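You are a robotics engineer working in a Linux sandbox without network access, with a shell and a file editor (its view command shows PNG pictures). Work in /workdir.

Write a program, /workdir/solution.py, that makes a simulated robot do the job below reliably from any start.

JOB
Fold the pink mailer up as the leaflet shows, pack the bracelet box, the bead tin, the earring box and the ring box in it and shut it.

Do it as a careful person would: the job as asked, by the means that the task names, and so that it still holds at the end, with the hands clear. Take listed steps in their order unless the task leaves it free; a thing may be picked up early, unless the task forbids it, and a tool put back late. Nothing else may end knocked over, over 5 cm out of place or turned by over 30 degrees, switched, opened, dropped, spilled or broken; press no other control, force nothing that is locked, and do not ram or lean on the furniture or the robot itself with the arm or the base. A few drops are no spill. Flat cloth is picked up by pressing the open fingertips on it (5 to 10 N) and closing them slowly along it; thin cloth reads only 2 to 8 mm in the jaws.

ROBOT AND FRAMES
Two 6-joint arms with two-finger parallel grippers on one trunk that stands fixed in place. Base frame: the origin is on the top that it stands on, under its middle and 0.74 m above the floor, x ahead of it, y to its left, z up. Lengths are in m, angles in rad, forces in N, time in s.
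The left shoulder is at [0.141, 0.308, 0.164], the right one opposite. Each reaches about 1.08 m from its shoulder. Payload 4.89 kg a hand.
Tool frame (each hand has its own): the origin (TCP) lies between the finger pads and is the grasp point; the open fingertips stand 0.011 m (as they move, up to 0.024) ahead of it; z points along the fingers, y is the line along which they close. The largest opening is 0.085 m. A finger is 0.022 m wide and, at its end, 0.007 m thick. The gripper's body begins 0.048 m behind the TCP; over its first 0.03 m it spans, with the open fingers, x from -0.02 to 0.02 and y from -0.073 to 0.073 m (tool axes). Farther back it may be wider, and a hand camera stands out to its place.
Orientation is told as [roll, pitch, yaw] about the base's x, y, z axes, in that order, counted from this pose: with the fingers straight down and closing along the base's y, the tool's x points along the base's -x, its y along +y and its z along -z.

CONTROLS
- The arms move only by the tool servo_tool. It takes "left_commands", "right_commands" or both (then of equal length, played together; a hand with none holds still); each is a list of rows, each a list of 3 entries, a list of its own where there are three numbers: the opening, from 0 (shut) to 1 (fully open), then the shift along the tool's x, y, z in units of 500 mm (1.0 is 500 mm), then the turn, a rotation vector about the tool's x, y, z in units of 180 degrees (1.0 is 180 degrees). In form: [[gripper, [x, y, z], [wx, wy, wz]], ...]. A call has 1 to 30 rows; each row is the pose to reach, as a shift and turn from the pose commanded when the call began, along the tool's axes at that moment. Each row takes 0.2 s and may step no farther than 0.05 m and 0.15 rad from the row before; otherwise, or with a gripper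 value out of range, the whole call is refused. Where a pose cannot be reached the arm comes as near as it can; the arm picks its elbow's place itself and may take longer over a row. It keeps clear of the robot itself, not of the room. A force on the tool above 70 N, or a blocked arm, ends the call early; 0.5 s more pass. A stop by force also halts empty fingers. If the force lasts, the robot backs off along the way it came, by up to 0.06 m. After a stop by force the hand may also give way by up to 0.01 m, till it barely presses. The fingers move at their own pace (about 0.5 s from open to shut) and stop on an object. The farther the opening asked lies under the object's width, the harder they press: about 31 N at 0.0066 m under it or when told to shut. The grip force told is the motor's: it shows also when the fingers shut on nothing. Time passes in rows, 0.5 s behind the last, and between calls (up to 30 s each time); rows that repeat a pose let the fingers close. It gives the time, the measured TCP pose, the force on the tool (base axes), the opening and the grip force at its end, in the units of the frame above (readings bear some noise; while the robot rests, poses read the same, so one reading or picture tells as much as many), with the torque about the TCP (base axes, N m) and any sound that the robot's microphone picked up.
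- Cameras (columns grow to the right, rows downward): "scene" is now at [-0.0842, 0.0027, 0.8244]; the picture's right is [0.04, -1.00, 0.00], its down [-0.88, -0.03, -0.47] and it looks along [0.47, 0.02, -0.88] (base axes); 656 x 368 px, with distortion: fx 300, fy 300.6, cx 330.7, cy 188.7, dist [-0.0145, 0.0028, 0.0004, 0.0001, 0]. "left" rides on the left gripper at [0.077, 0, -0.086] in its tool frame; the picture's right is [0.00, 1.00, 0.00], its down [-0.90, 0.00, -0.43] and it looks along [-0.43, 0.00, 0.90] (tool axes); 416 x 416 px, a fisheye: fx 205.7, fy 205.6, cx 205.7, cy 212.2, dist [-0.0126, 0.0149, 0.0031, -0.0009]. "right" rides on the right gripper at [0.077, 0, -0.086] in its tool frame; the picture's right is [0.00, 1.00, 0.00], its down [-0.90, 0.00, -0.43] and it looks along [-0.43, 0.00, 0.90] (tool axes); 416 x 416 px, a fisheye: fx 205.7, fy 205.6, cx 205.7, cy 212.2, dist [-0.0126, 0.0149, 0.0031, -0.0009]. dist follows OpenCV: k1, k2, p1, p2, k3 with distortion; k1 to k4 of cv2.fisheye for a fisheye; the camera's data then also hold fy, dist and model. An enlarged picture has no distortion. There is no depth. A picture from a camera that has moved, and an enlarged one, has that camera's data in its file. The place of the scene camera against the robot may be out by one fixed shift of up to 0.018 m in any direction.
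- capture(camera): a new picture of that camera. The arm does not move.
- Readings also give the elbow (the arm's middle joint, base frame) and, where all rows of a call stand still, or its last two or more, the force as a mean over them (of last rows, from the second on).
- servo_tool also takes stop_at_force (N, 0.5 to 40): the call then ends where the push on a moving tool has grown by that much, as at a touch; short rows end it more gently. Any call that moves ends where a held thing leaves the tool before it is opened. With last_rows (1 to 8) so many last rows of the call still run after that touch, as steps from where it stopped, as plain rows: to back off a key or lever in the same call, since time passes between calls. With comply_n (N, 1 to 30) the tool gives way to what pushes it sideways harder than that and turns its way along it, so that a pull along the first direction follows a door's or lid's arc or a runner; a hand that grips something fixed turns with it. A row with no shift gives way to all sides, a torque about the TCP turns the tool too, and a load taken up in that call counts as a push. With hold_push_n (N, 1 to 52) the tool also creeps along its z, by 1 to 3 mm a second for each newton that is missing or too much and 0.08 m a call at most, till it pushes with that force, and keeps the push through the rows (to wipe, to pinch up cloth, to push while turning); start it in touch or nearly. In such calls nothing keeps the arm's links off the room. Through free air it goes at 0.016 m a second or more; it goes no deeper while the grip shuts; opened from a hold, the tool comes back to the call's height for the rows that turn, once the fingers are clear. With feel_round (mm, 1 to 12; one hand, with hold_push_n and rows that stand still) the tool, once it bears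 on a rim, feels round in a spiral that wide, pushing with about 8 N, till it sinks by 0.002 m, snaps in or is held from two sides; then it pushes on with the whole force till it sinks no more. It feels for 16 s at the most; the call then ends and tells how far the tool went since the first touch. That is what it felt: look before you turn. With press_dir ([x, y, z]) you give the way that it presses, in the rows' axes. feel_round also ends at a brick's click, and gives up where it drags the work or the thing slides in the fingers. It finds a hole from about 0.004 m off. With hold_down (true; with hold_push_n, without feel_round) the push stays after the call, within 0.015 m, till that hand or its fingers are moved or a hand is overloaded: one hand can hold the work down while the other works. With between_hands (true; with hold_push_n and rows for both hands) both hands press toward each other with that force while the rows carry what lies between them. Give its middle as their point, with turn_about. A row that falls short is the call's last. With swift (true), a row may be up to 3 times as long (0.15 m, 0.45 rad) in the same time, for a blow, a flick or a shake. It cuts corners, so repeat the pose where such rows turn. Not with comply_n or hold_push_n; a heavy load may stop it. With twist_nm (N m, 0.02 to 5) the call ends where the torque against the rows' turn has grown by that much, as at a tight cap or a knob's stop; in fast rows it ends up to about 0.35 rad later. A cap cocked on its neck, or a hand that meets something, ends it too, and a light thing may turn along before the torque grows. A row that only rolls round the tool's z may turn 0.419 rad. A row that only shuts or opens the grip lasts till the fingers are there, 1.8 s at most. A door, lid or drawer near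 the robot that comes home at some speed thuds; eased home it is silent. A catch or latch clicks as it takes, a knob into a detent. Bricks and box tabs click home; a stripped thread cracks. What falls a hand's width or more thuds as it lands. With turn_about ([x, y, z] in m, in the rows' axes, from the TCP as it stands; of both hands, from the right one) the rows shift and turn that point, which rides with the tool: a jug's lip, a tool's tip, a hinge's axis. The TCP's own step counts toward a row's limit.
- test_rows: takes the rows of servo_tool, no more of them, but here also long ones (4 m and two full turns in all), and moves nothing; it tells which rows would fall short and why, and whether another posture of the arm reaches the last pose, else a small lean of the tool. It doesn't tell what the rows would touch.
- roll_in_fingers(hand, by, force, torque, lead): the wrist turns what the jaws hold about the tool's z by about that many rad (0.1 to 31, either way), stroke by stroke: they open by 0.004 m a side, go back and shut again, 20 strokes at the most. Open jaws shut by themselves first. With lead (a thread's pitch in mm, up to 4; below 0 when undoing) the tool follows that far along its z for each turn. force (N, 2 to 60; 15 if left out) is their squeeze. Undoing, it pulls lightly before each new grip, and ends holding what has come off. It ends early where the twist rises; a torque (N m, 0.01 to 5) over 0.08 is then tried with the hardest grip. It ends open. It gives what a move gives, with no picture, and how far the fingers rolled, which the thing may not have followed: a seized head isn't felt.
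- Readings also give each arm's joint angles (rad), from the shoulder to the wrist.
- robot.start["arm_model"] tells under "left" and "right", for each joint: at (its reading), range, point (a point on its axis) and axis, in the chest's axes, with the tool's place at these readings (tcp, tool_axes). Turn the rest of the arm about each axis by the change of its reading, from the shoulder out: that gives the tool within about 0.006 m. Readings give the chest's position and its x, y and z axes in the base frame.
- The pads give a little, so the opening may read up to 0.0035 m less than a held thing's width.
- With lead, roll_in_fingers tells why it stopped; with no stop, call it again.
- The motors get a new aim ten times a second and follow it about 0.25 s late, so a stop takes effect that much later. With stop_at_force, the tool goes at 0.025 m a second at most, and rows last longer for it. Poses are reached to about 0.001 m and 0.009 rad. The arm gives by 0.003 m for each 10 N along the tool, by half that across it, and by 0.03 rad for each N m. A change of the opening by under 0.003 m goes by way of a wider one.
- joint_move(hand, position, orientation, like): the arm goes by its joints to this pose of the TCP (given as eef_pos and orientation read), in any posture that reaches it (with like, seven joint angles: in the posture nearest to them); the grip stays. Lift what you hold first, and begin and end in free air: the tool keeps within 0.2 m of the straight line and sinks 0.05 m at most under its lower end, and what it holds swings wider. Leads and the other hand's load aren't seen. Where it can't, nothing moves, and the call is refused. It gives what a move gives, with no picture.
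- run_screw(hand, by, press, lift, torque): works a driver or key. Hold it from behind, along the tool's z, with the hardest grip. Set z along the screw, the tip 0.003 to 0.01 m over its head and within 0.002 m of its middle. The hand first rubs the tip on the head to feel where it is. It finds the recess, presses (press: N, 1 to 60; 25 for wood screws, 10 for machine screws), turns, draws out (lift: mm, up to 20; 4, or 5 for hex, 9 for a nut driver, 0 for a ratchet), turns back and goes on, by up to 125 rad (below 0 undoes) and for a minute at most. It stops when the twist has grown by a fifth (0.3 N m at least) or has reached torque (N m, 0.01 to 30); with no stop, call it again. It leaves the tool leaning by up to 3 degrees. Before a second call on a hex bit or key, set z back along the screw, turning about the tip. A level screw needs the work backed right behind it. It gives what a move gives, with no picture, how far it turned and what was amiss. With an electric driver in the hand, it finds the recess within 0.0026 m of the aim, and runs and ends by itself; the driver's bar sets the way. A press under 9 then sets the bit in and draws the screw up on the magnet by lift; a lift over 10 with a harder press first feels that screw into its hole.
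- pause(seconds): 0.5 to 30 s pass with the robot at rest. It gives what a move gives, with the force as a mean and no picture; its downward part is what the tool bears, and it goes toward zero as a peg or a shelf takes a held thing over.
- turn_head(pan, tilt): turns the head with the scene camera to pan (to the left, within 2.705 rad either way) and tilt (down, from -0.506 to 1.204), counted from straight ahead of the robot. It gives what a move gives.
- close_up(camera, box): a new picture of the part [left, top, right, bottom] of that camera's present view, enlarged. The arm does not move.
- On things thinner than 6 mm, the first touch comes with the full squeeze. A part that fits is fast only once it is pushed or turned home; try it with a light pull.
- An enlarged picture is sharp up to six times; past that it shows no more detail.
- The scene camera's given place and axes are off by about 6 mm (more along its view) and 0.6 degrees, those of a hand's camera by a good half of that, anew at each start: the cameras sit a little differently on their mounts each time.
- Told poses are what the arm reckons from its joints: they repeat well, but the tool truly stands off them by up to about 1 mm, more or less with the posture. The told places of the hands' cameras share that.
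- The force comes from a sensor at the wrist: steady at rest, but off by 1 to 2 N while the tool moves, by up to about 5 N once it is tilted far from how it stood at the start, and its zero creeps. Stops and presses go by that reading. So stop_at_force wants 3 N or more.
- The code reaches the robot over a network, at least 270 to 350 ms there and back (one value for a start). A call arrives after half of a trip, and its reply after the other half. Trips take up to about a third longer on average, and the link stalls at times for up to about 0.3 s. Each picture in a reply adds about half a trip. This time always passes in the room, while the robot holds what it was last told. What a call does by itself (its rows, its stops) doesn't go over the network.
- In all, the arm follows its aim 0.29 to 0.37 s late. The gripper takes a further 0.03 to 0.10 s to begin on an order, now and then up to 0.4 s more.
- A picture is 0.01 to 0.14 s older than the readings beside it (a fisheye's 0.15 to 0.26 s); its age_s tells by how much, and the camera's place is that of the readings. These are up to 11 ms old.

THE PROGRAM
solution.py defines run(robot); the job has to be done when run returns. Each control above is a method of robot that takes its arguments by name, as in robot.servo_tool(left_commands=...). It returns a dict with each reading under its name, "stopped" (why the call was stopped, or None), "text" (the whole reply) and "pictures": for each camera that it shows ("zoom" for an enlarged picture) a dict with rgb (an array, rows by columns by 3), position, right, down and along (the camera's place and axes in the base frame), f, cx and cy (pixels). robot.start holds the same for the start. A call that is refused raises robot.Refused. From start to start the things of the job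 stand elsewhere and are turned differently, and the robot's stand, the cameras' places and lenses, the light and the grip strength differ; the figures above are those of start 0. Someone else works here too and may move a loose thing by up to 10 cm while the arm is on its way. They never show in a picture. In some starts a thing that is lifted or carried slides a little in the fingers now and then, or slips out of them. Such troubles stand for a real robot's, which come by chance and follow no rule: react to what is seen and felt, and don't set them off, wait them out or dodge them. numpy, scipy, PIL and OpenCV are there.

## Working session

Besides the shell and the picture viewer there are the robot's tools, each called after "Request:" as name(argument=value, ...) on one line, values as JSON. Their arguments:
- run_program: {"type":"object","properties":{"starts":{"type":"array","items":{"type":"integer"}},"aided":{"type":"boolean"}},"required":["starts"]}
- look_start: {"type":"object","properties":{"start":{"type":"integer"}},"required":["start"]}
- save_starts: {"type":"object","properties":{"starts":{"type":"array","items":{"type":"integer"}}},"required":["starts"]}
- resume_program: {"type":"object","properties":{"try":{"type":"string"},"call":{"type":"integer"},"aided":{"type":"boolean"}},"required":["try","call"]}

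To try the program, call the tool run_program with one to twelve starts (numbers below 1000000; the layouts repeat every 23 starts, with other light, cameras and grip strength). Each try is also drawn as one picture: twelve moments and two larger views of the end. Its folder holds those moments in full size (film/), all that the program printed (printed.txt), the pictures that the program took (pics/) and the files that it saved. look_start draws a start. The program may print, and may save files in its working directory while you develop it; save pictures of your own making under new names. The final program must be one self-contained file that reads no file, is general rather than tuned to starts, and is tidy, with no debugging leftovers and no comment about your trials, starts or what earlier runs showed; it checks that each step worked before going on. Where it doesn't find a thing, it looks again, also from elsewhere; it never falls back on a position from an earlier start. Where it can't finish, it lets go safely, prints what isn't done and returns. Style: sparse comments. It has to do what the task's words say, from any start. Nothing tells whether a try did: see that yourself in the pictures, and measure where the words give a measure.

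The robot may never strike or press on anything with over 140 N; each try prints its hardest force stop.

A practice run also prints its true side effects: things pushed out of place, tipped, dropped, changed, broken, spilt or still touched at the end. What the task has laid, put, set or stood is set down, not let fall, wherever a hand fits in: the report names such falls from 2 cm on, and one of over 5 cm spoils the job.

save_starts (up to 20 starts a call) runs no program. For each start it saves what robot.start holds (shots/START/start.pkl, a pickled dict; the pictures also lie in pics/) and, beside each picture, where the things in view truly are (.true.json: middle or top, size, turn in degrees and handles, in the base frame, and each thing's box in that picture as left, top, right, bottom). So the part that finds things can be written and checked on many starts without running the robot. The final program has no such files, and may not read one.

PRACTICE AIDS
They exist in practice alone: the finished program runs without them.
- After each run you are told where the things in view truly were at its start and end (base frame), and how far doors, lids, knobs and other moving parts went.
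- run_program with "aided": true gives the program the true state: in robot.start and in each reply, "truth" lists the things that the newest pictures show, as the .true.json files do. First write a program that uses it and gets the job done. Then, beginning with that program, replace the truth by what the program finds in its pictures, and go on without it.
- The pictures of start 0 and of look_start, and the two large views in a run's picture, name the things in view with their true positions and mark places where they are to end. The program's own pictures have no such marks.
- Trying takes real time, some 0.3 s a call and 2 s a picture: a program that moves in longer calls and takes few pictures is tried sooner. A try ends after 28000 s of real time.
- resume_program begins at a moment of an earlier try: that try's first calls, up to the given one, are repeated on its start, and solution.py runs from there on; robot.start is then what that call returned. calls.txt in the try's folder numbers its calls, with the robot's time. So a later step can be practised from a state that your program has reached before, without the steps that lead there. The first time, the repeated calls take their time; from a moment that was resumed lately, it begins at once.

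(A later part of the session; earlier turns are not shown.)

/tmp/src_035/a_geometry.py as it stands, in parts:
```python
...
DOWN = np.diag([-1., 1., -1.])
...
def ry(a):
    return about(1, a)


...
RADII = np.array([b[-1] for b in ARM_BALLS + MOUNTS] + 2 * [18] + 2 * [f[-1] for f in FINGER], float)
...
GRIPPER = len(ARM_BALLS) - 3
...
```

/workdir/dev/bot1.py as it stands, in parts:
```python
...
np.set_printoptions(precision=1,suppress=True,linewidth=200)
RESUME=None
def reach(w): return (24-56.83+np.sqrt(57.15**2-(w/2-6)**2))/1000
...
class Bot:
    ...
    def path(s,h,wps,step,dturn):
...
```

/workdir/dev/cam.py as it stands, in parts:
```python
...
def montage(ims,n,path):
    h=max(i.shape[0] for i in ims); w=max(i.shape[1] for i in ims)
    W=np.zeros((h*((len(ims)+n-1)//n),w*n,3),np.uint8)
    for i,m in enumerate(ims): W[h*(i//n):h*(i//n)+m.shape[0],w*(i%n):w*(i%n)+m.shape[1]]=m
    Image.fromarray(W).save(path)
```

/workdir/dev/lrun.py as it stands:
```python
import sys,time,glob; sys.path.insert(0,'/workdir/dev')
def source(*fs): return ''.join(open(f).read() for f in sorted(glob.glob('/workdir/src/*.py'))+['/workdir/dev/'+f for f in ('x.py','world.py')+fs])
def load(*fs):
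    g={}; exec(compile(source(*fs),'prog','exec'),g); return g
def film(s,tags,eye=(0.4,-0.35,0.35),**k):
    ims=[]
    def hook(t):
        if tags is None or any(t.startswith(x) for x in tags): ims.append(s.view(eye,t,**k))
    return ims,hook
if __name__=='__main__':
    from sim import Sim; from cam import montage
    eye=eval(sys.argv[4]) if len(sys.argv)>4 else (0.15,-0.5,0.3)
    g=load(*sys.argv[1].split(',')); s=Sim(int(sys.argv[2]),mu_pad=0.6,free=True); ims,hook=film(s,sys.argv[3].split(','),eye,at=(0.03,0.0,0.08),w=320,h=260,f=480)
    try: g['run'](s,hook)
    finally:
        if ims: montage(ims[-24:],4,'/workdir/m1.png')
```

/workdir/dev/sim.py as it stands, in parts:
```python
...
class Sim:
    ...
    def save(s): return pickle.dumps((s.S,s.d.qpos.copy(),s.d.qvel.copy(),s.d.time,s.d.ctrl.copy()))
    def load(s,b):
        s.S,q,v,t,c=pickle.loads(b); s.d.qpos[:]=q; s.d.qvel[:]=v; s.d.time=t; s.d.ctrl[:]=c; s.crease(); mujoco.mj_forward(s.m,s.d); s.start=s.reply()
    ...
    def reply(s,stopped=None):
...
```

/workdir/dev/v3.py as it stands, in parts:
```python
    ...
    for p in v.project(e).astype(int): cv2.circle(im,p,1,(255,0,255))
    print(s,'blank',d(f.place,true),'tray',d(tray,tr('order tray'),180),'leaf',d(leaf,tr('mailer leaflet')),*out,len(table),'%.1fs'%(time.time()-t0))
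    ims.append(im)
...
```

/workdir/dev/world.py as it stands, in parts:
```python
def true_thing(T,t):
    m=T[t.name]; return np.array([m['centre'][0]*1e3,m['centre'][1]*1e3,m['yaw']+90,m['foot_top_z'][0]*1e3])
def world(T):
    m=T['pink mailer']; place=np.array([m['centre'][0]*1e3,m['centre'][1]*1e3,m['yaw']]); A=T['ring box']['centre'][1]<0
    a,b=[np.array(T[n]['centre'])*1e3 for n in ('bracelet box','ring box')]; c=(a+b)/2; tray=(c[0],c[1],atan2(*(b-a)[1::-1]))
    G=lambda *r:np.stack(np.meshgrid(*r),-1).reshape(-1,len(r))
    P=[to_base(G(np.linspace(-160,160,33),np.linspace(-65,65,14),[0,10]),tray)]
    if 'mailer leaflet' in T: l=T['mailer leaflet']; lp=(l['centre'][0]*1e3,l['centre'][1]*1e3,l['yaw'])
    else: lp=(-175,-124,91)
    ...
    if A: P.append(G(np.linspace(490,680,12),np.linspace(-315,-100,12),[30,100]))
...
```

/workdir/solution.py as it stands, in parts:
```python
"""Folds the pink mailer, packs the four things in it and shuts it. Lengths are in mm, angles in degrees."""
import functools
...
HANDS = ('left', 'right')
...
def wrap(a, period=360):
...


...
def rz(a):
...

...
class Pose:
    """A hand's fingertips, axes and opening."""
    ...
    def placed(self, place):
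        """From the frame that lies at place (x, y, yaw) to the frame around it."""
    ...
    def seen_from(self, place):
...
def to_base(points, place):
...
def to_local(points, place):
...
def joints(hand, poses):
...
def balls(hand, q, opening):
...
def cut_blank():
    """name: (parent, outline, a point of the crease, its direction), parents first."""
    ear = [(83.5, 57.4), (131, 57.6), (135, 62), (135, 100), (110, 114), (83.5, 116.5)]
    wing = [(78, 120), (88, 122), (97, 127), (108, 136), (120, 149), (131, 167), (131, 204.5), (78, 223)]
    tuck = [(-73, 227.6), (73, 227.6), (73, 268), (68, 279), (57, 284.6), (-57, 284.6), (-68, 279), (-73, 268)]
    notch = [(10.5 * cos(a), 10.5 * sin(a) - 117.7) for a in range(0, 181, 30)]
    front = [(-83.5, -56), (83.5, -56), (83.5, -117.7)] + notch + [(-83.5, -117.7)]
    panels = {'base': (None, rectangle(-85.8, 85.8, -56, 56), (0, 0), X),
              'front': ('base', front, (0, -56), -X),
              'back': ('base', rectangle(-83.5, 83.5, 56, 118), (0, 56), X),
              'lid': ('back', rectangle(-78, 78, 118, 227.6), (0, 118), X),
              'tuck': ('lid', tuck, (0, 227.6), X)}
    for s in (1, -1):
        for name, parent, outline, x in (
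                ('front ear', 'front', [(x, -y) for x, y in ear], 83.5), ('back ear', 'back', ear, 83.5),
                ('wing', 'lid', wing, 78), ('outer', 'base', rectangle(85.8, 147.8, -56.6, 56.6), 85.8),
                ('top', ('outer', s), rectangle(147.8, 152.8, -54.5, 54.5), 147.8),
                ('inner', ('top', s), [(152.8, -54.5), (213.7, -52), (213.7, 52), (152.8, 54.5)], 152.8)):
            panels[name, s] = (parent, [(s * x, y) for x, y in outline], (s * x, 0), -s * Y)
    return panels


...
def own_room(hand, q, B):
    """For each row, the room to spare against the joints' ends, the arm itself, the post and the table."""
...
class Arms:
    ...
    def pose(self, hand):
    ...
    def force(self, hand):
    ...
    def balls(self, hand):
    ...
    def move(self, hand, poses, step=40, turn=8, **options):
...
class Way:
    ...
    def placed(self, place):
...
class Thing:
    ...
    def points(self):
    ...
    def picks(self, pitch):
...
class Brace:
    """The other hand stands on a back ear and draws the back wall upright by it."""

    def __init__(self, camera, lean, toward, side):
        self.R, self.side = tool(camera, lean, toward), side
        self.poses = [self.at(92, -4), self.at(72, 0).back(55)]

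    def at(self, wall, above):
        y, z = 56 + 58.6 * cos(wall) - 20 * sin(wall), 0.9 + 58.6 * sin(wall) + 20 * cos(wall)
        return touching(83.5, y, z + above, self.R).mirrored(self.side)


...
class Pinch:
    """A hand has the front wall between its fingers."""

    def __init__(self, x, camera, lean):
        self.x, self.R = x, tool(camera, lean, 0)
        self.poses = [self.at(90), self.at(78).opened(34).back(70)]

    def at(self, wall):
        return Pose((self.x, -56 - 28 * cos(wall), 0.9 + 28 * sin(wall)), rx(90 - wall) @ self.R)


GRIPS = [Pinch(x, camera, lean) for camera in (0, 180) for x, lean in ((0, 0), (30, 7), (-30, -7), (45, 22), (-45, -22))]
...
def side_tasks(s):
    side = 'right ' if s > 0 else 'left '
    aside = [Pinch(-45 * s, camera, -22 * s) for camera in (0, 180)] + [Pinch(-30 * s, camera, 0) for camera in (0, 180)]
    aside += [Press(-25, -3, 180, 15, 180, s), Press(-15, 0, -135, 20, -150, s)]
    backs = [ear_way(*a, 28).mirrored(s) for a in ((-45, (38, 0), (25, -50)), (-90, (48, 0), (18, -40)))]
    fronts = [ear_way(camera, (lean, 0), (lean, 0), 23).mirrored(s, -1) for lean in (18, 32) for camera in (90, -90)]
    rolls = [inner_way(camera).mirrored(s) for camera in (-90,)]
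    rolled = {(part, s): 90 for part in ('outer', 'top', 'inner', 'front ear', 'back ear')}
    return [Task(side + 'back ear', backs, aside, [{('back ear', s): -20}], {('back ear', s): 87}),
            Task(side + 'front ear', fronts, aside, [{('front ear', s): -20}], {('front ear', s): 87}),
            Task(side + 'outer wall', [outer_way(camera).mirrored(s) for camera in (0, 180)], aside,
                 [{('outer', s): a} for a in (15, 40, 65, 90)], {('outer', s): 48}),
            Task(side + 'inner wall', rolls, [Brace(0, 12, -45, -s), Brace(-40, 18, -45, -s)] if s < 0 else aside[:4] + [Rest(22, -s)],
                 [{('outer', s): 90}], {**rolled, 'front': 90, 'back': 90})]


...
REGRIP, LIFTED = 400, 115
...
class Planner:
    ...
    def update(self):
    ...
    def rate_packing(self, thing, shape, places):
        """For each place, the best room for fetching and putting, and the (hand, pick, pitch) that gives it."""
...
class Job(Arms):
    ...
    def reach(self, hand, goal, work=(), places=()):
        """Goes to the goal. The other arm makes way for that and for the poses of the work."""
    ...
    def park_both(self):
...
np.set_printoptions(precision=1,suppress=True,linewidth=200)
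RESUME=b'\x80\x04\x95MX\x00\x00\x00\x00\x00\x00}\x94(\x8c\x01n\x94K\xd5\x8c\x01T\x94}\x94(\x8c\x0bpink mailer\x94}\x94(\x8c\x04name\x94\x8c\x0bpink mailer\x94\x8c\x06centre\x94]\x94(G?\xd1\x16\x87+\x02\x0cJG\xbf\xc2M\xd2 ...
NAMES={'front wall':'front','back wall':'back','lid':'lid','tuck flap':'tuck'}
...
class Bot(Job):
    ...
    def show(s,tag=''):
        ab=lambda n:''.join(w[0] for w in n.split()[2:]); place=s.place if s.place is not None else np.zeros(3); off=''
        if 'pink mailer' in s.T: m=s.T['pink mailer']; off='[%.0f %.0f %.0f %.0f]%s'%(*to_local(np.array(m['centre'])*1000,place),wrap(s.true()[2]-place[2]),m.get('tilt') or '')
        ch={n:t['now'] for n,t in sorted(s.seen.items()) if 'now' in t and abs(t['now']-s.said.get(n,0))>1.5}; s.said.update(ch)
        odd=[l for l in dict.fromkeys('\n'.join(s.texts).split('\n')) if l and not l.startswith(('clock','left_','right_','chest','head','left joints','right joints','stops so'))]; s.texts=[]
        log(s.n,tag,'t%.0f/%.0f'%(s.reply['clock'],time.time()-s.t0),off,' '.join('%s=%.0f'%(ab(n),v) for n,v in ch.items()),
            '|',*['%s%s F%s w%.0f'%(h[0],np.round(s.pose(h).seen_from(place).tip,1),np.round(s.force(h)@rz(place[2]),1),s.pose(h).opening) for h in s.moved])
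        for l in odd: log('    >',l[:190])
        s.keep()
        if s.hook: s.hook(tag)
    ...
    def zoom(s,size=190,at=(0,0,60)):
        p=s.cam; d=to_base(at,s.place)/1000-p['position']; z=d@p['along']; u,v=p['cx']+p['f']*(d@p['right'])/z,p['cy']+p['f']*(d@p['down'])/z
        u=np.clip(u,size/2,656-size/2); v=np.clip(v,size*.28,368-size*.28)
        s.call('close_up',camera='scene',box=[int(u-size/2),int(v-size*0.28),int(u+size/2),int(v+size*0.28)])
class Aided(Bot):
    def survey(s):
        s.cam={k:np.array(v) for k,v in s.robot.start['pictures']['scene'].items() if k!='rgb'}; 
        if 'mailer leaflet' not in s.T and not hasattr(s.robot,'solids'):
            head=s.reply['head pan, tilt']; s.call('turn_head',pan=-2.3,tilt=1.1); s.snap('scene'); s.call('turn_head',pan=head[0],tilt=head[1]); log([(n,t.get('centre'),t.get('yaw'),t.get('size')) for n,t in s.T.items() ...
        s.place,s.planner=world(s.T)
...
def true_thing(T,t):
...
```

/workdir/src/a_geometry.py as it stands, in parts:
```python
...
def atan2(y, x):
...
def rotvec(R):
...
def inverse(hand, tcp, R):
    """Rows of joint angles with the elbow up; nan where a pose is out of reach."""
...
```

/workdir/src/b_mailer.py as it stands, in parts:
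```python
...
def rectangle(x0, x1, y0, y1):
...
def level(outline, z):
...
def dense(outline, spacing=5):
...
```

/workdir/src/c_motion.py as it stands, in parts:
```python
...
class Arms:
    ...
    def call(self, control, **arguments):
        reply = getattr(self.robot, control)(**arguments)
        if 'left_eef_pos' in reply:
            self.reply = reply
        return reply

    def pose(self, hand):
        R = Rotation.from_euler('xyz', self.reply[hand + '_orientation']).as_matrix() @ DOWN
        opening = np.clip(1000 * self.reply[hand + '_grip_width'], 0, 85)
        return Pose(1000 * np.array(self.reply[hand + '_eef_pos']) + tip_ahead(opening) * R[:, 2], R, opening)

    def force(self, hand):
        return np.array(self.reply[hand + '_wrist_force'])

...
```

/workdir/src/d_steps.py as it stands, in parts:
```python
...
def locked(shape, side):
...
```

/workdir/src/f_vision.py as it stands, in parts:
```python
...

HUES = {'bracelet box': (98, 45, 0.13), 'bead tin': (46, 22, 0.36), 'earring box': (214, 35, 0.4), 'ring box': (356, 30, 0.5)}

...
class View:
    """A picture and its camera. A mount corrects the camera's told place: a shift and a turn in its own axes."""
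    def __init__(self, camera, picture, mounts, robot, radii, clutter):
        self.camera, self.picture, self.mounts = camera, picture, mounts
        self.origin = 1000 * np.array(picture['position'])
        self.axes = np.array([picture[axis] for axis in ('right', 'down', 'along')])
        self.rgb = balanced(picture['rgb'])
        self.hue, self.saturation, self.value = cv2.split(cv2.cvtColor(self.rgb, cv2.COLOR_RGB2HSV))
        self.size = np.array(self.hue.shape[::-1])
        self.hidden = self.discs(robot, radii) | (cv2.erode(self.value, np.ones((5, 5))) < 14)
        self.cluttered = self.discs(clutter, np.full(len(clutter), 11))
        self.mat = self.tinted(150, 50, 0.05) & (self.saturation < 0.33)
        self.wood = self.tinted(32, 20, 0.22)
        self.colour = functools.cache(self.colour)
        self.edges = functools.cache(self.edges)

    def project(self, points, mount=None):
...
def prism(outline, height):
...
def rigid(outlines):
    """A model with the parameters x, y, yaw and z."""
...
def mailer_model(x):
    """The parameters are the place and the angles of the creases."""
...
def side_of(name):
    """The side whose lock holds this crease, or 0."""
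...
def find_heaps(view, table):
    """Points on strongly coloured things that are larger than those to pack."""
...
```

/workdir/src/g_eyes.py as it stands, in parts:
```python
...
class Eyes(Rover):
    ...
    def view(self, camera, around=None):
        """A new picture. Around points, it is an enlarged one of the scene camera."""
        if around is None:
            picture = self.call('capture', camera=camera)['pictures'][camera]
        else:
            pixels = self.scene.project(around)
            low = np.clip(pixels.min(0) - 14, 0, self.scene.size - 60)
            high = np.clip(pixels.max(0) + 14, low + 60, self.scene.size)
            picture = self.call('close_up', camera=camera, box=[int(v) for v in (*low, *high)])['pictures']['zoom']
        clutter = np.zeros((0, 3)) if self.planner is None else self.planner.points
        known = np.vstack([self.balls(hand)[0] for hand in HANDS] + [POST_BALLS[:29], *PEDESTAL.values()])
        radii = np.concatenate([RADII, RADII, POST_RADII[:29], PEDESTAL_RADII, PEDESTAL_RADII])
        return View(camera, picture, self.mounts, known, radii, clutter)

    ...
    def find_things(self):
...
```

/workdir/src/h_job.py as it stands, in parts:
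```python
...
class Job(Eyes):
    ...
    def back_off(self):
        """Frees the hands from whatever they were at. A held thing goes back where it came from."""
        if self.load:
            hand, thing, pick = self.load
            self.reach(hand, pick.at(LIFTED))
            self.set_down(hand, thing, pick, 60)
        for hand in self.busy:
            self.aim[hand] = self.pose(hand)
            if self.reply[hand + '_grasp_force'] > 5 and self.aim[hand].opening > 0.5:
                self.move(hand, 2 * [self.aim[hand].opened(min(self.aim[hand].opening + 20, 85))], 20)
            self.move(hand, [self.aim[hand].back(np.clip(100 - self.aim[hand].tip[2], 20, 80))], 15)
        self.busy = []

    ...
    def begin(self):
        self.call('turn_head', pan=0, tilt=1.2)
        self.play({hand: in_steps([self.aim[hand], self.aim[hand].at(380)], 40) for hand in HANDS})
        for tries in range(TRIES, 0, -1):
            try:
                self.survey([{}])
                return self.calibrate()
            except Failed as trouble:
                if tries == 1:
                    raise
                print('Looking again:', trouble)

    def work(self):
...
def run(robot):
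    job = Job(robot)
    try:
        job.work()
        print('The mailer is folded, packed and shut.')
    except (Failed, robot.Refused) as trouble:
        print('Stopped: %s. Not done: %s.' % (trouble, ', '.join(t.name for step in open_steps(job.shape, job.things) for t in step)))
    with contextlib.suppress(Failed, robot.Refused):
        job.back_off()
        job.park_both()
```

View /workdir/start0/pics/000_scene.png

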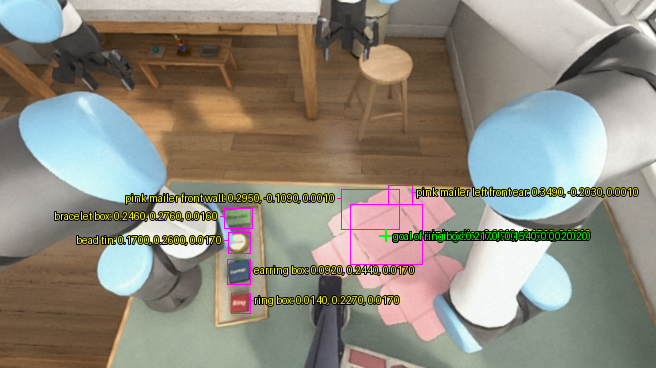

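```bash
cd /workdir; cp -r src bak/src_ctx10_start; mv dev/x.py dev/x_ctx9.py; cat > dev/x.py <<'EOF'

# ---- practice harness
import time, pickle, sys, traceback, os, copy
LOG=open('log.txt','w')
def log(*a): print(*a,file=LOG,flush=True)
np.set_printoptions(precision=1,suppress=True,linewidth=200)
RESUME=None
GUARD=True
NAMES={'front wall':'front','back wall':'back','lid':'lid','tuck flap':'tuck'}
for _n,_s in (('right',1),('left',-1)):
    for _a,_b in (('front ear','front ear'),('back ear','back ear'),('lid wing','wing'),('outer wall','outer'),('wall top','top'),('inner wall','inner')): NAMES[_n+' '+_a]=(_b,_s)
def short(n): return n[0] if isinstance(n,str) else 'rl'[n[1]<0]+''.join(w[0] for w in n[0].split())
def shown(shape): return ' '.join('%s=%.0f'%(short(n),v) for n,v in shape.items())
def record(kind,**data):
    with open('records.pkl','ab') as f: pickle.dump((kind,data),f)
_print=print
def print(*a,**k):
    if 'file' in k: _print(*a,**k)
    else: _print(*a); _print('PRINT',*a,file=LOG,flush=True)
class Bot(Job):
    hook=None
    def __init__(s,robot):
        s.n=0; s.T={}; s.angles={}; s.said={}; s.seen={}; s.t0=time.time(); s.c0=time.process_time(); s.texts=[]; s.moved=HANDS; s.last={}
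        Job.__init__(s,robot); s.note(robot.start)
        if RESUME:
            st=pickle.loads(RESUME)
            for k in KEPT: setattr(s,k,st[k])
            s.aim={h:Pose(*v) for h,v in st['aim'].items()}
            for t,(at,packed) in zip(s.things,st['things']): t.at,t.packed=at,packed
            s.planner=Planner(st['clutter'].astype(float),s.table,s.things); s.note(robot.start)
    def keep(s):
        st={k:copy.deepcopy(getattr(s,k)) for k in KEPT}
        record('state',**st,aim={h:(p.tip,p.R,p.opening) for h,p in s.aim.items()},things=[(t.at,t.packed) for t in s.things],clutter=s.planner.clutter.astype(np.float16))
    def call(s,c,**kw):
        try: r=Job.call(s,c,**kw)
        except s.robot.Refused as e: log('REFUSED',c,e); s.n+=1; raise
        s.n+=1; s.note(r); s.texts.append(r['text'] if c not in('capture','close_up') else ''); return r
    def note(s,r):
        s.seen={t['name']:t for t in r.get('truth',[])}; s.T.update(s.seen)
        for n,t in s.seen.items():
            if 'now' in t and n[12:] in NAMES: s.angles[NAMES[n[12:]]]=t['now']
            if 'centre' in t and not n.startswith('pink mailer '):
                c=np.array(t['centre'])*1e3
                if n in s.last and np.linalg.norm(c-s.last[n])>8 and n!='pink mailer': log('    TRUTH moved',n,s.last[n],'->',c,t.get('yaw'),t.get('tilt'))
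                if n not in s.last or np.linalg.norm(c-s.last[n])>8: s.last[n]=c
    def true(s,name='pink mailer'): m=s.T[name]; return np.array([m['centre'][0]*1000,m['centre'][1]*1000,m['yaw']])
    def off(s):
        if 'pink mailer' not in s.T or s.place is None: return np.zeros(4)
        return np.append(to_local(np.array(s.T['pink mailer']['centre'])*1000,s.place),wrap(s.true()[2]-s.place[2]))
    def stamp(s): return '%d t%.0f/%.0f/%.0f'%(s.n,s.reply['clock'],time.time()-s.t0,time.process_time()-s.c0)
    def play(s,paths,**kw):
        f=sys._getframe(1)
        while f.f_code.co_name in('move','play'): f=f.f_back
        s.moved=list(paths)
        try: return Job.play(s,paths,**kw)
        finally: s.show(f.f_code.co_name)
    def show(s,tag=''):
        place=s.place if s.place is not None else np.zeros(3); off=''
        if 'pink mailer' in s.T: off='[%.0f %.0f %.0f %.0f]%s'%(*s.off(),s.T['pink mailer'].get('tilt') or '')
        ch={n:v for n,v in s.angles.items() if abs(v-s.said.get(n,0))>1.5}; s.said.update(ch)
        odd=[l for l in dict.fromkeys('\n'.join(s.texts).split('\n')) if l and not l.startswith(('clock','left_','right_','chest','head','left joints','right joints','stops so'))]; s.texts=[]
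        log(' ',s.stamp(),tag,off,shown(ch),
            '|',*['%s%s F%s w%.0f'%(h[0],np.round(s.pose(h).seen_from(place).tip,1),np.round(s.force(h)@rz(place[2]),1),s.pose(h).opening) for h in s.moved])
        for l in odd: log('    >',l[:190])
        if s.hook: s.hook(tag)
    def view(s,camera,around=None):
        v=Job.view(s,camera,around); v.n=s.n
        record('view',n=s.n,camera=camera,zoom=around is not None,picture={k:x for k,x in v.picture.items() if k!='rgb'},mounts=copy.deepcopy(s.mounts),
               aim={h:(p.tip,p.R,p.opening) for h,p in s.aim.items()},truth=copy.deepcopy(s.T),seen=list(s.seen),angles=dict(s.angles),clock=s.reply['clock'],
               clutter=None if s.planner is None else s.planner.points.astype(np.float16),by=sys._getframe(1).f_code.co_name,place=s.place,shape=dict(s.shape))
        return v
    def map_table(s):
        try: Job.map_table(s)
        except Failed as e:
            log('VISION BAD map',e)
            if not GUARD or not s.T: raise
        bad=False
        for name,key,sym in (('order tray','tray',180),('mailer leaflet','leaflet',360)):
            got=getattr(s,key)
            if name not in s.T: log('  map',key,got); continue
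            d=np.full(3,999.) if got is None else got-s.true(name); d[2]=wrap(d[2],sym); log('  map',key,got,'error',d)
            if np.abs(d*(1,1,3)).max()>25:
                log('VISION BAD',key)
                if GUARD: setattr(s,key,s.true(name)); bad=True
        if bad: s.planner=Planner(np.vstack([to_base(TRAY_POINTS,s.tray),to_base(BOARD,s.leaflet),find_heaps(s.scene,s.table)]),s.table,s.things)
    def judged(s,tag,prior,task=None):
        f=getattr(s,'fit',None)
        wrong={n:s.shape.get(n,0)-v for n,v in s.angles.items() if abs(s.shape.get(n,0)-v)>5}
        log(tag.upper(),s.stamp(),'place',s.place,'error',s.off()[[0,1,3]],'views',[(v.camera[0],v.n) for v in s.views],
            *(('met',f.met.round(),'missed',f.missed.round(),'doubt',f.doubt[:3]) if f else ()),'| wrong',shown(wrong),'| true',shown({n:v for n,v in s.angles.items() if abs(v)>3}))
        record('fit',tag=tag,n=s.n,views=[v.n for v in s.views],prior=prior,task=task and (task.name,task.after),place=s.place,shape=dict(s.shape),truth=copy.deepcopy(s.T),angles=dict(s.angles))
    def calibrate(s):
        prior=(s.place,dict(s.shape))
        try: Job.calibrate(s)
        finally: s.judged('calibrate',prior); log('  mounts',s.mounts)
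    def confirm(s,hands):
        prior=(s.place,dict(s.shape)); ok=Job.confirm(s,hands); s.judged('confirm',prior)
        if not ok: log('  confirm: NO')
        if GUARD and s.T:
            if not ok and np.abs(s.off()[[0,1,3]]).max()<6: log('VISION BAD confirm'); ok=True
            if ok: s.guard()
        return ok
    def guard(s,task=None):
        if np.abs(s.off()[[0,1,3]]*(1,1,1.5)).max()>3.5: log('VISION BAD place'); s.place=s.true()
        for n,v in s.angles.items():
            if abs(s.shape.get(n,0)-v)>15 and not locked(s.shape,side_of(n)): log('VISION BAD angle',n); s.shape[n]=v
    def locate(s,task=None):
        prior=(s.place,dict(s.shape))
        try: Job.locate(s,task)
        except Failed as e:
            log('VISION BAD locate',e)
            if not (GUARD and s.T): raise
        finally: s.judged('locate',prior,task)
        if GUARD and s.T: s.guard(task)
        s.keep()
    def spot(s,thing,view,near=None):
        ok=Job.spot(s,thing,view,near)
        if thing.name in s.T:
            d=np.full(4,999.) if not ok else thing.at-true_thing(s.T,thing); d[2]=0 if thing.round else wrap(d[2],thing.symmetry); log('  spot',view.camera,view.n,thing.name,thing.at,'error',d)
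            if np.abs(d).max()>6:
                log('VISION BAD thing')
                if GUARD: thing.at=true_thing(s.T,thing); s.planner.update(); ok=True
        else: log('  spot',view.camera,view.n,thing.name,thing.at)
        return ok
    def choose(s,step):
        room,t,c=r=Job.choose(s,step)
        log('CHOOSE',s.stamp(),t.name,'room %.0f'%room,c and ((c[0],c[2]) if isinstance(t,Packing) else (c[0],t.ways.index(c[1]),t.holds.index(c[2]),type(c[2]).__name__)))
        return r
    def carry(s,hand,grip,path):
        log('CARRY',s.stamp(),hand,GRIPS.index(grip),len(path),path[0],'->',path[-1]); return Job.carry(s,hand,grip,path)
    def shove(s,hand,way,goal):
        log('SHOVE',s.stamp(),hand,s.place,'->',goal); return Job.shove(s,hand,way,goal)
    def begin(s):
        if RESUME: s.scene=s.view('scene'); s.views=[]; s.locate()
        else: Job.begin(s); s.keep()
    def do(s,h,poses,step=40,**kw): return s.move(h,[p.placed(s.place) for p in poses],step,**kw)
    def here(s,h): return s.aim[h].seen_from(s.place)
KEPT=('n','T','angles','shape','place','mounts','table','tray','leaflet')
def script(b):
    b.work(); print('The mailer is folded, packed and shut.')
def run(robot,hook=None):
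    b=Bot(robot); b.hook=hook
    try: script(b)
    except (Failed,robot.Refused) as e: print('FAILED',e)
    except Exception: print(traceback.format_exc())
    log('END',b.stamp())
    with contextlib.suppress(Failed,robot.Refused):
        if b.planner: b.back_off(); b.park_both()
EOF
cat > dev/mk.sh <<'EOF'
cd /workdir; python3 -c "
import sys; sys.path.insert(0,'dev'); from lrun import source
import pickle,glob
s=source(*[f for f in '$1'.split(',') if f])
if '$2':
    f=open(glob.glob('runs/$2/records.pkl')[0],'rb'); S={}
    try:
        while 1:
            k,d=pickle.load(f)
            if k=='state': S[d['n']]=d
    except EOFError: pass
    s=s.replace('RESUME=None','RESUME=%r'%pickle.dumps(S[int('$3')]))
open('solution.py','w').write(s)"
EOF
cat > dev/s0.py <<'EOF'
def script(b):
    b.begin(); b.find_things()
    for t in b.things:
        room,choice=b.planner.rate_packing(t,{},b.place[None])
        best=None
        for hand in HANDS:
            for pick in t.picks(8):
                q=joints(hand,[pick,pick.at(LIFTED)]); r=own_room(hand,q,balls(hand,q,pick.opening)).min()
                if best is None or min(r,20)>best[0]+1: best=(min(r,20),hand,pick)
        _,hand,pick=best
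        b.reach(hand,pick.at(LIFTED)); b.spot(t,b.view(hand),t.at)
EOF
cat runs/037_start12/calls.txt | head -5; ls runs/037_start12 runs/037_start12/pics | head -30
```

```text
1 2.8 s servo_tool
2 7.9 s servo_tool
3 9.9 s servo_tool
4 11.5 s servo_tool
5 13.1 s servo_tool
runs/037_start12:
calls.txt
film
film.png
log.txt
pics
printed.txt
solution.py
states.pkl

runs/037_start12/pics:
253_zoom.json
253_zoom.png
255_left.json
255_left.png
261_left.json
261_left.png
266_zoom.json
266_zoom.png
271_right.json
271_right.png
277_right.json
277_right.png
282_zoom.json
282_zoom.png
284_right.json
284_right.png
291_right.json
291_right.png
296_zoom.json
```

```bash
cd /workdir; cat > dev/mock.py <<'EOF'
"""kinematic mock with synthetic pictures: dev/py dev/mock.py script.py layouts..."""
import sys,os,json,pickle,time,resource; sys.path.insert(0,'/workdir/dev')
from lrun import source
from PIL import Image
fs=[f for f in sys.argv[1].split(',') if f and f!='-']
def one(layout):
    d='/workdir/mock/%d'%layout; os.makedirs(d+'/pics',exist_ok=True); os.chdir(d)
    if os.path.exists('records.pkl'): os.remove('records.pkl')
    g={}; src=source(*fs,'mockbot.py'); open('prog.py','w').write(src); exec(compile(src,d+'/prog.py','exec'),g)
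    t=time.time(); r=g['MockRobot'](layout); g['run'](r)
    print(layout,'clock %.0f'%r.clock,'pictures',r.pictures,'calls',r.n,'real %.0f'%(time.time()-t),'MB',resource.getrusage(resource.RUSAGE_SELF).ru_maxrss//1000,flush=True)
for l in sys.argv[2:]: one(int(l))
EOF
cat > dev/mockbot.py <<'EOF'
import json
from PIL import Image
REST={'front wall':{'front':87},'back wall':{'back':81,'lid':-30}}
class MockRobot:
    class Refused(Exception): pass
    def __init__(s,layout):
        s.rng=np.random.default_rng(layout); st=pickle.load(open('/workdir/shots/%d/start.pkl'%(layout%23),'rb')); T={}
        for c in ('scene','left','right'):
            for t in json.load(open('/workdir/shots/%d/pics/000_%s.true.json'%(layout%23,c)))['things']: T[t['name']]=t
        s.place,s.world=world(T); s.A=T['ring box']['centre'][1]<0; s.shape={}; s.things=s.world.things; s.inbox={}
        a,b=[np.array(T[n]['centre'])*1e3 for n in ('bracelet box','ring box')]; c=(a+b)/2; s.tray=np.array((c[0],c[1],atan2(*(b-a)[1::-1])+90))
        l=T.get('mailer leaflet'); s.leaflet=np.array((l['centre'][0]*1e3,l['centre'][1]*1e3,l['yaw']) if l else (-175,-124,91.))
        s.cams={c:{k:v for k,v in st['pictures'][c].items() if k!='rgb'} for c in st['pictures']}
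        s.mounts={c:s.rng.normal(size=6)*np.array(MOUNT_DOUBT[c])*0.6 for c in MOUNT_DOUBT}
        class R: start=st
        a=Arms(R); s.at={h:[a.pose(h).tcp,a.pose(h).R,a.pose(h).opening] for h in HANDS}; s.held={h:0 for h in HANDS}
        s.clock=0; s.n=0; s.pictures=0; s.start=s.reply()
    def truth(s):
        def e(n,p,z=0): return dict(name=n,centre=[p[0]/1e3,p[1]/1e3,z/1e3],yaw=p[2],foot_top_z=[z/1e3,0])
        out=[e('pink mailer',s.place),e('order tray',s.tray),e('mailer leaflet',s.leaflet)]+[e(t.name,t.at[:3]-(0,0,90),t.at[3]) for t in s.things if t.at is not None]
        return out+[dict(name='pink mailer '+n,now=s.shape.get(k,0)) for n,k in NAMES.items()]
    def reply(s,text=''):
        r=dict(clock=s.clock,stopped=None,text=text,truth=s.truth())
        for h,(tcp,R,w) in s.at.items():
            r.update({h+'_eef_pos':tcp/1e3,h+'_orientation':Rotation.from_matrix(R@DOWN).as_euler('xyz'),h+'_grip_width':max(w,s.held[h])/1e3,h+'_wrist_force':[0,0,0],h+'_grasp_force':30*(w<s.held[h])})
        return r
    def servo_tool(s,left_commands=None,right_commands=None,**k):
        s.n+=1
        for h,rows in zip(HANDS,(left_commands,right_commands)):
            if not rows: continue
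            assert 1<=len(rows)<=30; tcp,R,_=s.at[h]; n=len(rows)
            for w,shift,turn in rows:
                new=[tcp+R@np.array(shift)*500,R@cv2.Rodrigues(np.array(turn,float)*np.pi)[0],w*85]
                if np.linalg.norm(new[0]-s.at[h][0])>50 or np.linalg.norm(rotvec(s.at[h][1].T@new[1]))>0.15 or not 0<=w<=1: raise s.Refused('step too long')
                s.at[h]=new
                if w*85>s.held[h]+2: s.held[h]=0
        s.clock+=0.2*n+1; return s.reply()
    def pause(s,seconds): s.n+=1; s.clock+=seconds; return s.reply()
    def turn_head(s,pan,tilt):
        s.n+=1; c=s.cams['scene']; R=ry(np.degrees(tilt)); c.update(along=R@X,right=-Y,down=-R@Z); return s.reply()
    def draw(s,camera,p):
        v=View.__new__(View); v.camera,v.picture,v.mounts=camera,p,s.mounts; v.origin=1000*np.array(p['position']); v.axes=np.array([p[a] for a in('right','down','along')])
        W,H=p['size']; im=np.full((2*H,2*W,3),(150,110,70),np.uint8); items=[]
        def poly(P,col,d=None):
            P=P[(P-v.origin)@v.axes[2]>-20]
            if len(P)>2: items.append((np.linalg.norm(P.mean(0)-v.origin) if d is None else d,'p',np.int32(16*(2*v.project(P)+.5)),col))
        x0,x1,y0,y1=(-70,750,-540,830) if s.A else (-440,380,-830,540)
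        poly(dense(level(rectangle(x0,x1,y0,y1),0),10),(150,170,161),1e5)
        for f in TRAY: poly(to_base(f,s.tray),(190,150,100),9e4)
        poly(to_base(dense(level(rectangle(-57,57,-152,152),8)),s.tray),(235,232,225),8e4)
        for f in LEAFLET[::-1]: poly(to_base(f,s.leaflet),(228,228,224),7e4)
        for u in(-100,0,100):
            for w in(.25,.6): poly(to_base(dense(np.array(rectangle(u-25,u+25,w-.07,w+.07))@[[1,0,0],[0,152,265]]-(0,98,0)),s.leaflet),(225,150,165),6e4)
        for f in mailer_model(np.array([*s.place,*[s.shape.get(n,0) for n in CREASES]])): poly(f,(225,160,172))
        for t,col in zip(s.things,((110,150,90),(200,165,60),(40,75,130),(170,40,45))):
            at=t.at if t.at is not None else np.array([*to_base(t.spot,s.place)[:2],s.place[2],t.spot[2]]) if t.packed else None
            if at is not None:
                for f in rigid(prism(t.outline,t.size[2]))(at): poly(f,col)
        for h,(tcp,R,w) in s.at.items():
            B=balls(h,inverse(h,tcp[None],R[None]),w)[0]
            for i,(b,r) in enumerate(zip(B,RADII)):
                d=np.linalg.norm(b-v.origin)
                if (b-v.origin)@v.axes[2]>0.3*d and d>2*r: items.append((d,'c',(np.int32(2*v.project(b)),int(1.8*p['f']*r/d)),(30,30,32) if i>=GRIPPER else (170,172,175)))
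        for d,k,geo,col in sorted(items,key=lambda i:-i[0]):
            if k=='p': cv2.fillPoly(im,[geo],col,shift=4)
            else: cv2.circle(im,geo[0],geo[1],col,-1)
        im=np.uint8(np.clip(cv2.resize(im,(W,H),interpolation=cv2.INTER_AREA)+s.rng.normal(size=(H,W,3))*2,0,255))
        s.n+=1; s.pictures+=1; s.clock+=0.6; Image.fromarray(im).save('pics/%03d_%s.png'%(s.n,'zoom' if p.get('zoom') else camera)); return dict(p,rgb=im)
    def capture(s,camera):
        p=dict(s.cams[camera],size=(656,368) if camera=='scene' else (416,416))
        if camera!='scene':
            tcp,R,_=s.at[camera]; a=np.array([-.43,0,.9]); a/=np.linalg.norm(a); p.update(position=(tcp+R@CAMERA)/1e3,right=R@Y,along=R@a,down=R@np.cross(a,Y))
        return dict(text='',pictures={camera:s.draw(camera,p)},truth=s.truth())
    def close_up(s,camera,box):
        c=s.cams[camera]; k=656/max(box[2]-box[0],box[3]-box[1])
        p=dict({a:c[a] for a in('position','right','down','along')},f=c['f']*k,cx=(c['cx']-box[0])*k,cy=(c['cy']-box[1])*k,size=(int((box[2]-box[0])*k),int((box[3]-box[1])*k)),zoom=True)
        return dict(text='',pictures={'zoom':s.draw(camera,p)},truth=s.truth())
_Bot=Bot
class Bot(_Bot):
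    def feel_edge(s,hand,touch): return np.zeros(3)
    def feel_table(s,hand): return 0
    def grip(s,hand,pose,what,width,step): s.robot.held[hand]=width; _Bot.grip(s,hand,pose,what,width,step)
    def follow(s,hand,strokes,repeats=2):
        _Bot.follow(s,hand,strokes,0); r=s.robot
        if s.task: r.shape.update(s.task.after); r.shape.update(REST.get(s.task.name,{})); r.place=r.place+r.rng.normal(size=3)*(2,2,1); s.call('pause',seconds=0)
        return True
    def carry(s,hand,grip,path): _Bot.carry(s,hand,grip,path); s.robot.place=path[-1]+s.robot.rng.normal(size=3)*(2,2,1); s.call('pause',seconds=0)
    def shove(s,hand,way,goal): _Bot.shove(s,hand,way,goal); s.robot.place=goal+s.robot.rng.normal(size=3)*(3,3,2); s.call('pause',seconds=0)
    def pack(s,thing,*a):
        _Bot.pack(s,thing,*a); t=s.robot.things[s.things.index(thing)]; t.at=None; t.packed=True
EOF
time dev/py dev/mock.py s0.py 1 12; grep -v '^  [0-9]' mock/1/log.txt mock/12/log.txt | cut -c1-260
```

```text
1 clock 72 pictures 12 calls 32 real 10 MB 797
12 clock 66 pictures 12 calls 31 real 9 MB 797
mock/1/log.txt:  map tray [ 265.1 -182.3   98. ] error [18.1  7.7  0.2]
mock/1/log.txt:  map leaflet [513.7 182.1 281.3] error [19.7  9.1  0.3]
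mock/1/log.txt:  map tray [ 247.1 -189.3   97.8] error [0.1 0.7 0. ]
mock/1/log.txt:  map leaflet [492.7 172.6 281.2] error [-1.3 -0.4  0.2]
mock/1/log.txt:CALIBRATE 17 t35/6/6 place [ 56.  174.9 254.1] error [-0.1 -0.1 -0.1] views [('s', 6), ('l', 8), ('l', 10), ('r', 14), ('r', 16), ('s', 17)] | wrong  | true 
mock/1/log.txt:  mounts {'scene': array([ 3.1,  6.7,  3.5, -0.6,  0.4,  0.1]), 'left': array([-1.3,  1.5,  1.4,  0.1,  0. ,  0.1]), 'right': array([-1.7, -0.1, -0.4,  0.2,  0. , -0.2])}
mock/1/log.txt:  spot scene 18 bracelet box [ 130.7 -205.5    5.9    6.2] error [ 0.7  0.5 -0.1  0.2]
mock/1/log.txt:  spot scene 18 bead tin [ 206.8 -195.4    0.     6. ] error [0.8 0.6 0.  0. ]
mock/1/log.txt:  spot scene 18 earring box [ 285.7 -184.3   12.1    6. ] error [0.7 0.7 0.1 0. ]
mock/1/log.txt:  spot scene 18 ring box None error [999. 999.   9. 999.]
mock/1/log.txt:VISION BAD thing
mock/1/log.txt:  spot left 23 bracelet box [ 130.  -206.3    6.2    6.4] error [ 0.  -0.3  0.2  0.4]
mock/1/log.txt:  spot left 25 bead tin [ 205.9 -196.     0.     6. ] error [-0.1 -0.   0.   0. ]
mock/1/log.txt:  spot left 27 earring box [ 285.  -184.8   12.     6. ] error [ 0.   0.2  0.  -0. ]
mock/1/log.txt:  spot left 30 ring box [ 364.  -173.8    4.     5.9] error [ 0.   0.2  0.  -0.1]
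mock/1/log.txt:END 30 t63/10/10
mock/12/log.txt:  map tray [162.3 262.6 257.4] error [ 4.8 15.1 -0.2]
mock/12/log.txt:  map leaflet [-175.3 -112.9   92.3] error [-0.3 11.1  1.3]
mock/12/log.txt:  map tray [157.9 247.1 257.5] error [ 0.4 -0.4 -0. ]
mock/12/log.txt:  map leaflet [-173.6 -123.6   91. ] error [ 1.4  0.4 -0. ]
mock/12/log.txt:CALIBRATE 18 t36/5/5 place [ 247. -132.   93.] error [0. 0. 0.] views [('s', 6), ('l', 9), ('l', 11), ('r', 15), ('r', 17), ('s', 18)] | wrong  | true 
mock/12/log.txt:  mounts {'scene': array([ 0.3,  8.2,  6.9,  0.3,  0.8, -0.5]), 'left': array([-1.5, -2.8,  0.2,  0.4, -0. ,  0.2]), 'right': array([-4.1,  0.1, -1.6,  0.5,  0.2,  0.3])}
mock/12/log.txt:  spot scene 19 bracelet box [273.3 221.6 165.9   6.1] error [ 0.3 -0.4 -0.1  0.1]
mock/12/log.txt:  spot scene 19 bead tin [198.4 237.6   0.    6. ] error [ 0.4 -0.4  0.   0. ]
mock/12/log.txt:  spot scene 19 earring box [120.4 254.7  -7.9   6. ] error [ 0.4 -0.3  0.1 -0. ]
mock/12/log.txt:  spot scene 19 ring box None error [999. 999.   9. 999.]
mock/12/log.txt:VISION BAD thing
mock/12/log.txt:  spot left 21 bracelet box [273.  221.8 166.2   6.4] error [ 0.  -0.2  0.2  0.4]
mock/12/log.txt:  spot right 25 bead tin [197.8 237.9   0.    6. ] error [-0.2 -0.1  0.   0. ]
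mock/12/log.txt:  spot right 27 earring box [119.9 255.3  -8.    5.8] error [-0.1  0.3 -0.  -0.2]
mock/12/log.txt:  spot right 29 ring box [ 41.8 272.7  73.9   6. ] error [-0.2 -0.3 -0.1 -0. ]
mock/12/log.txt:END 29 t56/9/9
real	0m19.344s
user	0m17.440s
sys	0m1.842s
```

```bash
cd /workdir; dev/py -c "
from cam import *
montage([np.array(Image.open('mock/1/pics/'+f)) for f in ('005_scene.png','018_zoom.png')],2,'m1.png')"; ls mock/1/pics
```

```text
005_scene.png
006_zoom.png
008_left.png
010_left.png
014_right.png
016_right.png
017_zoom.png
018_zoom.png
023_left.png
025_left.png
027_left.png
030_left.png
```

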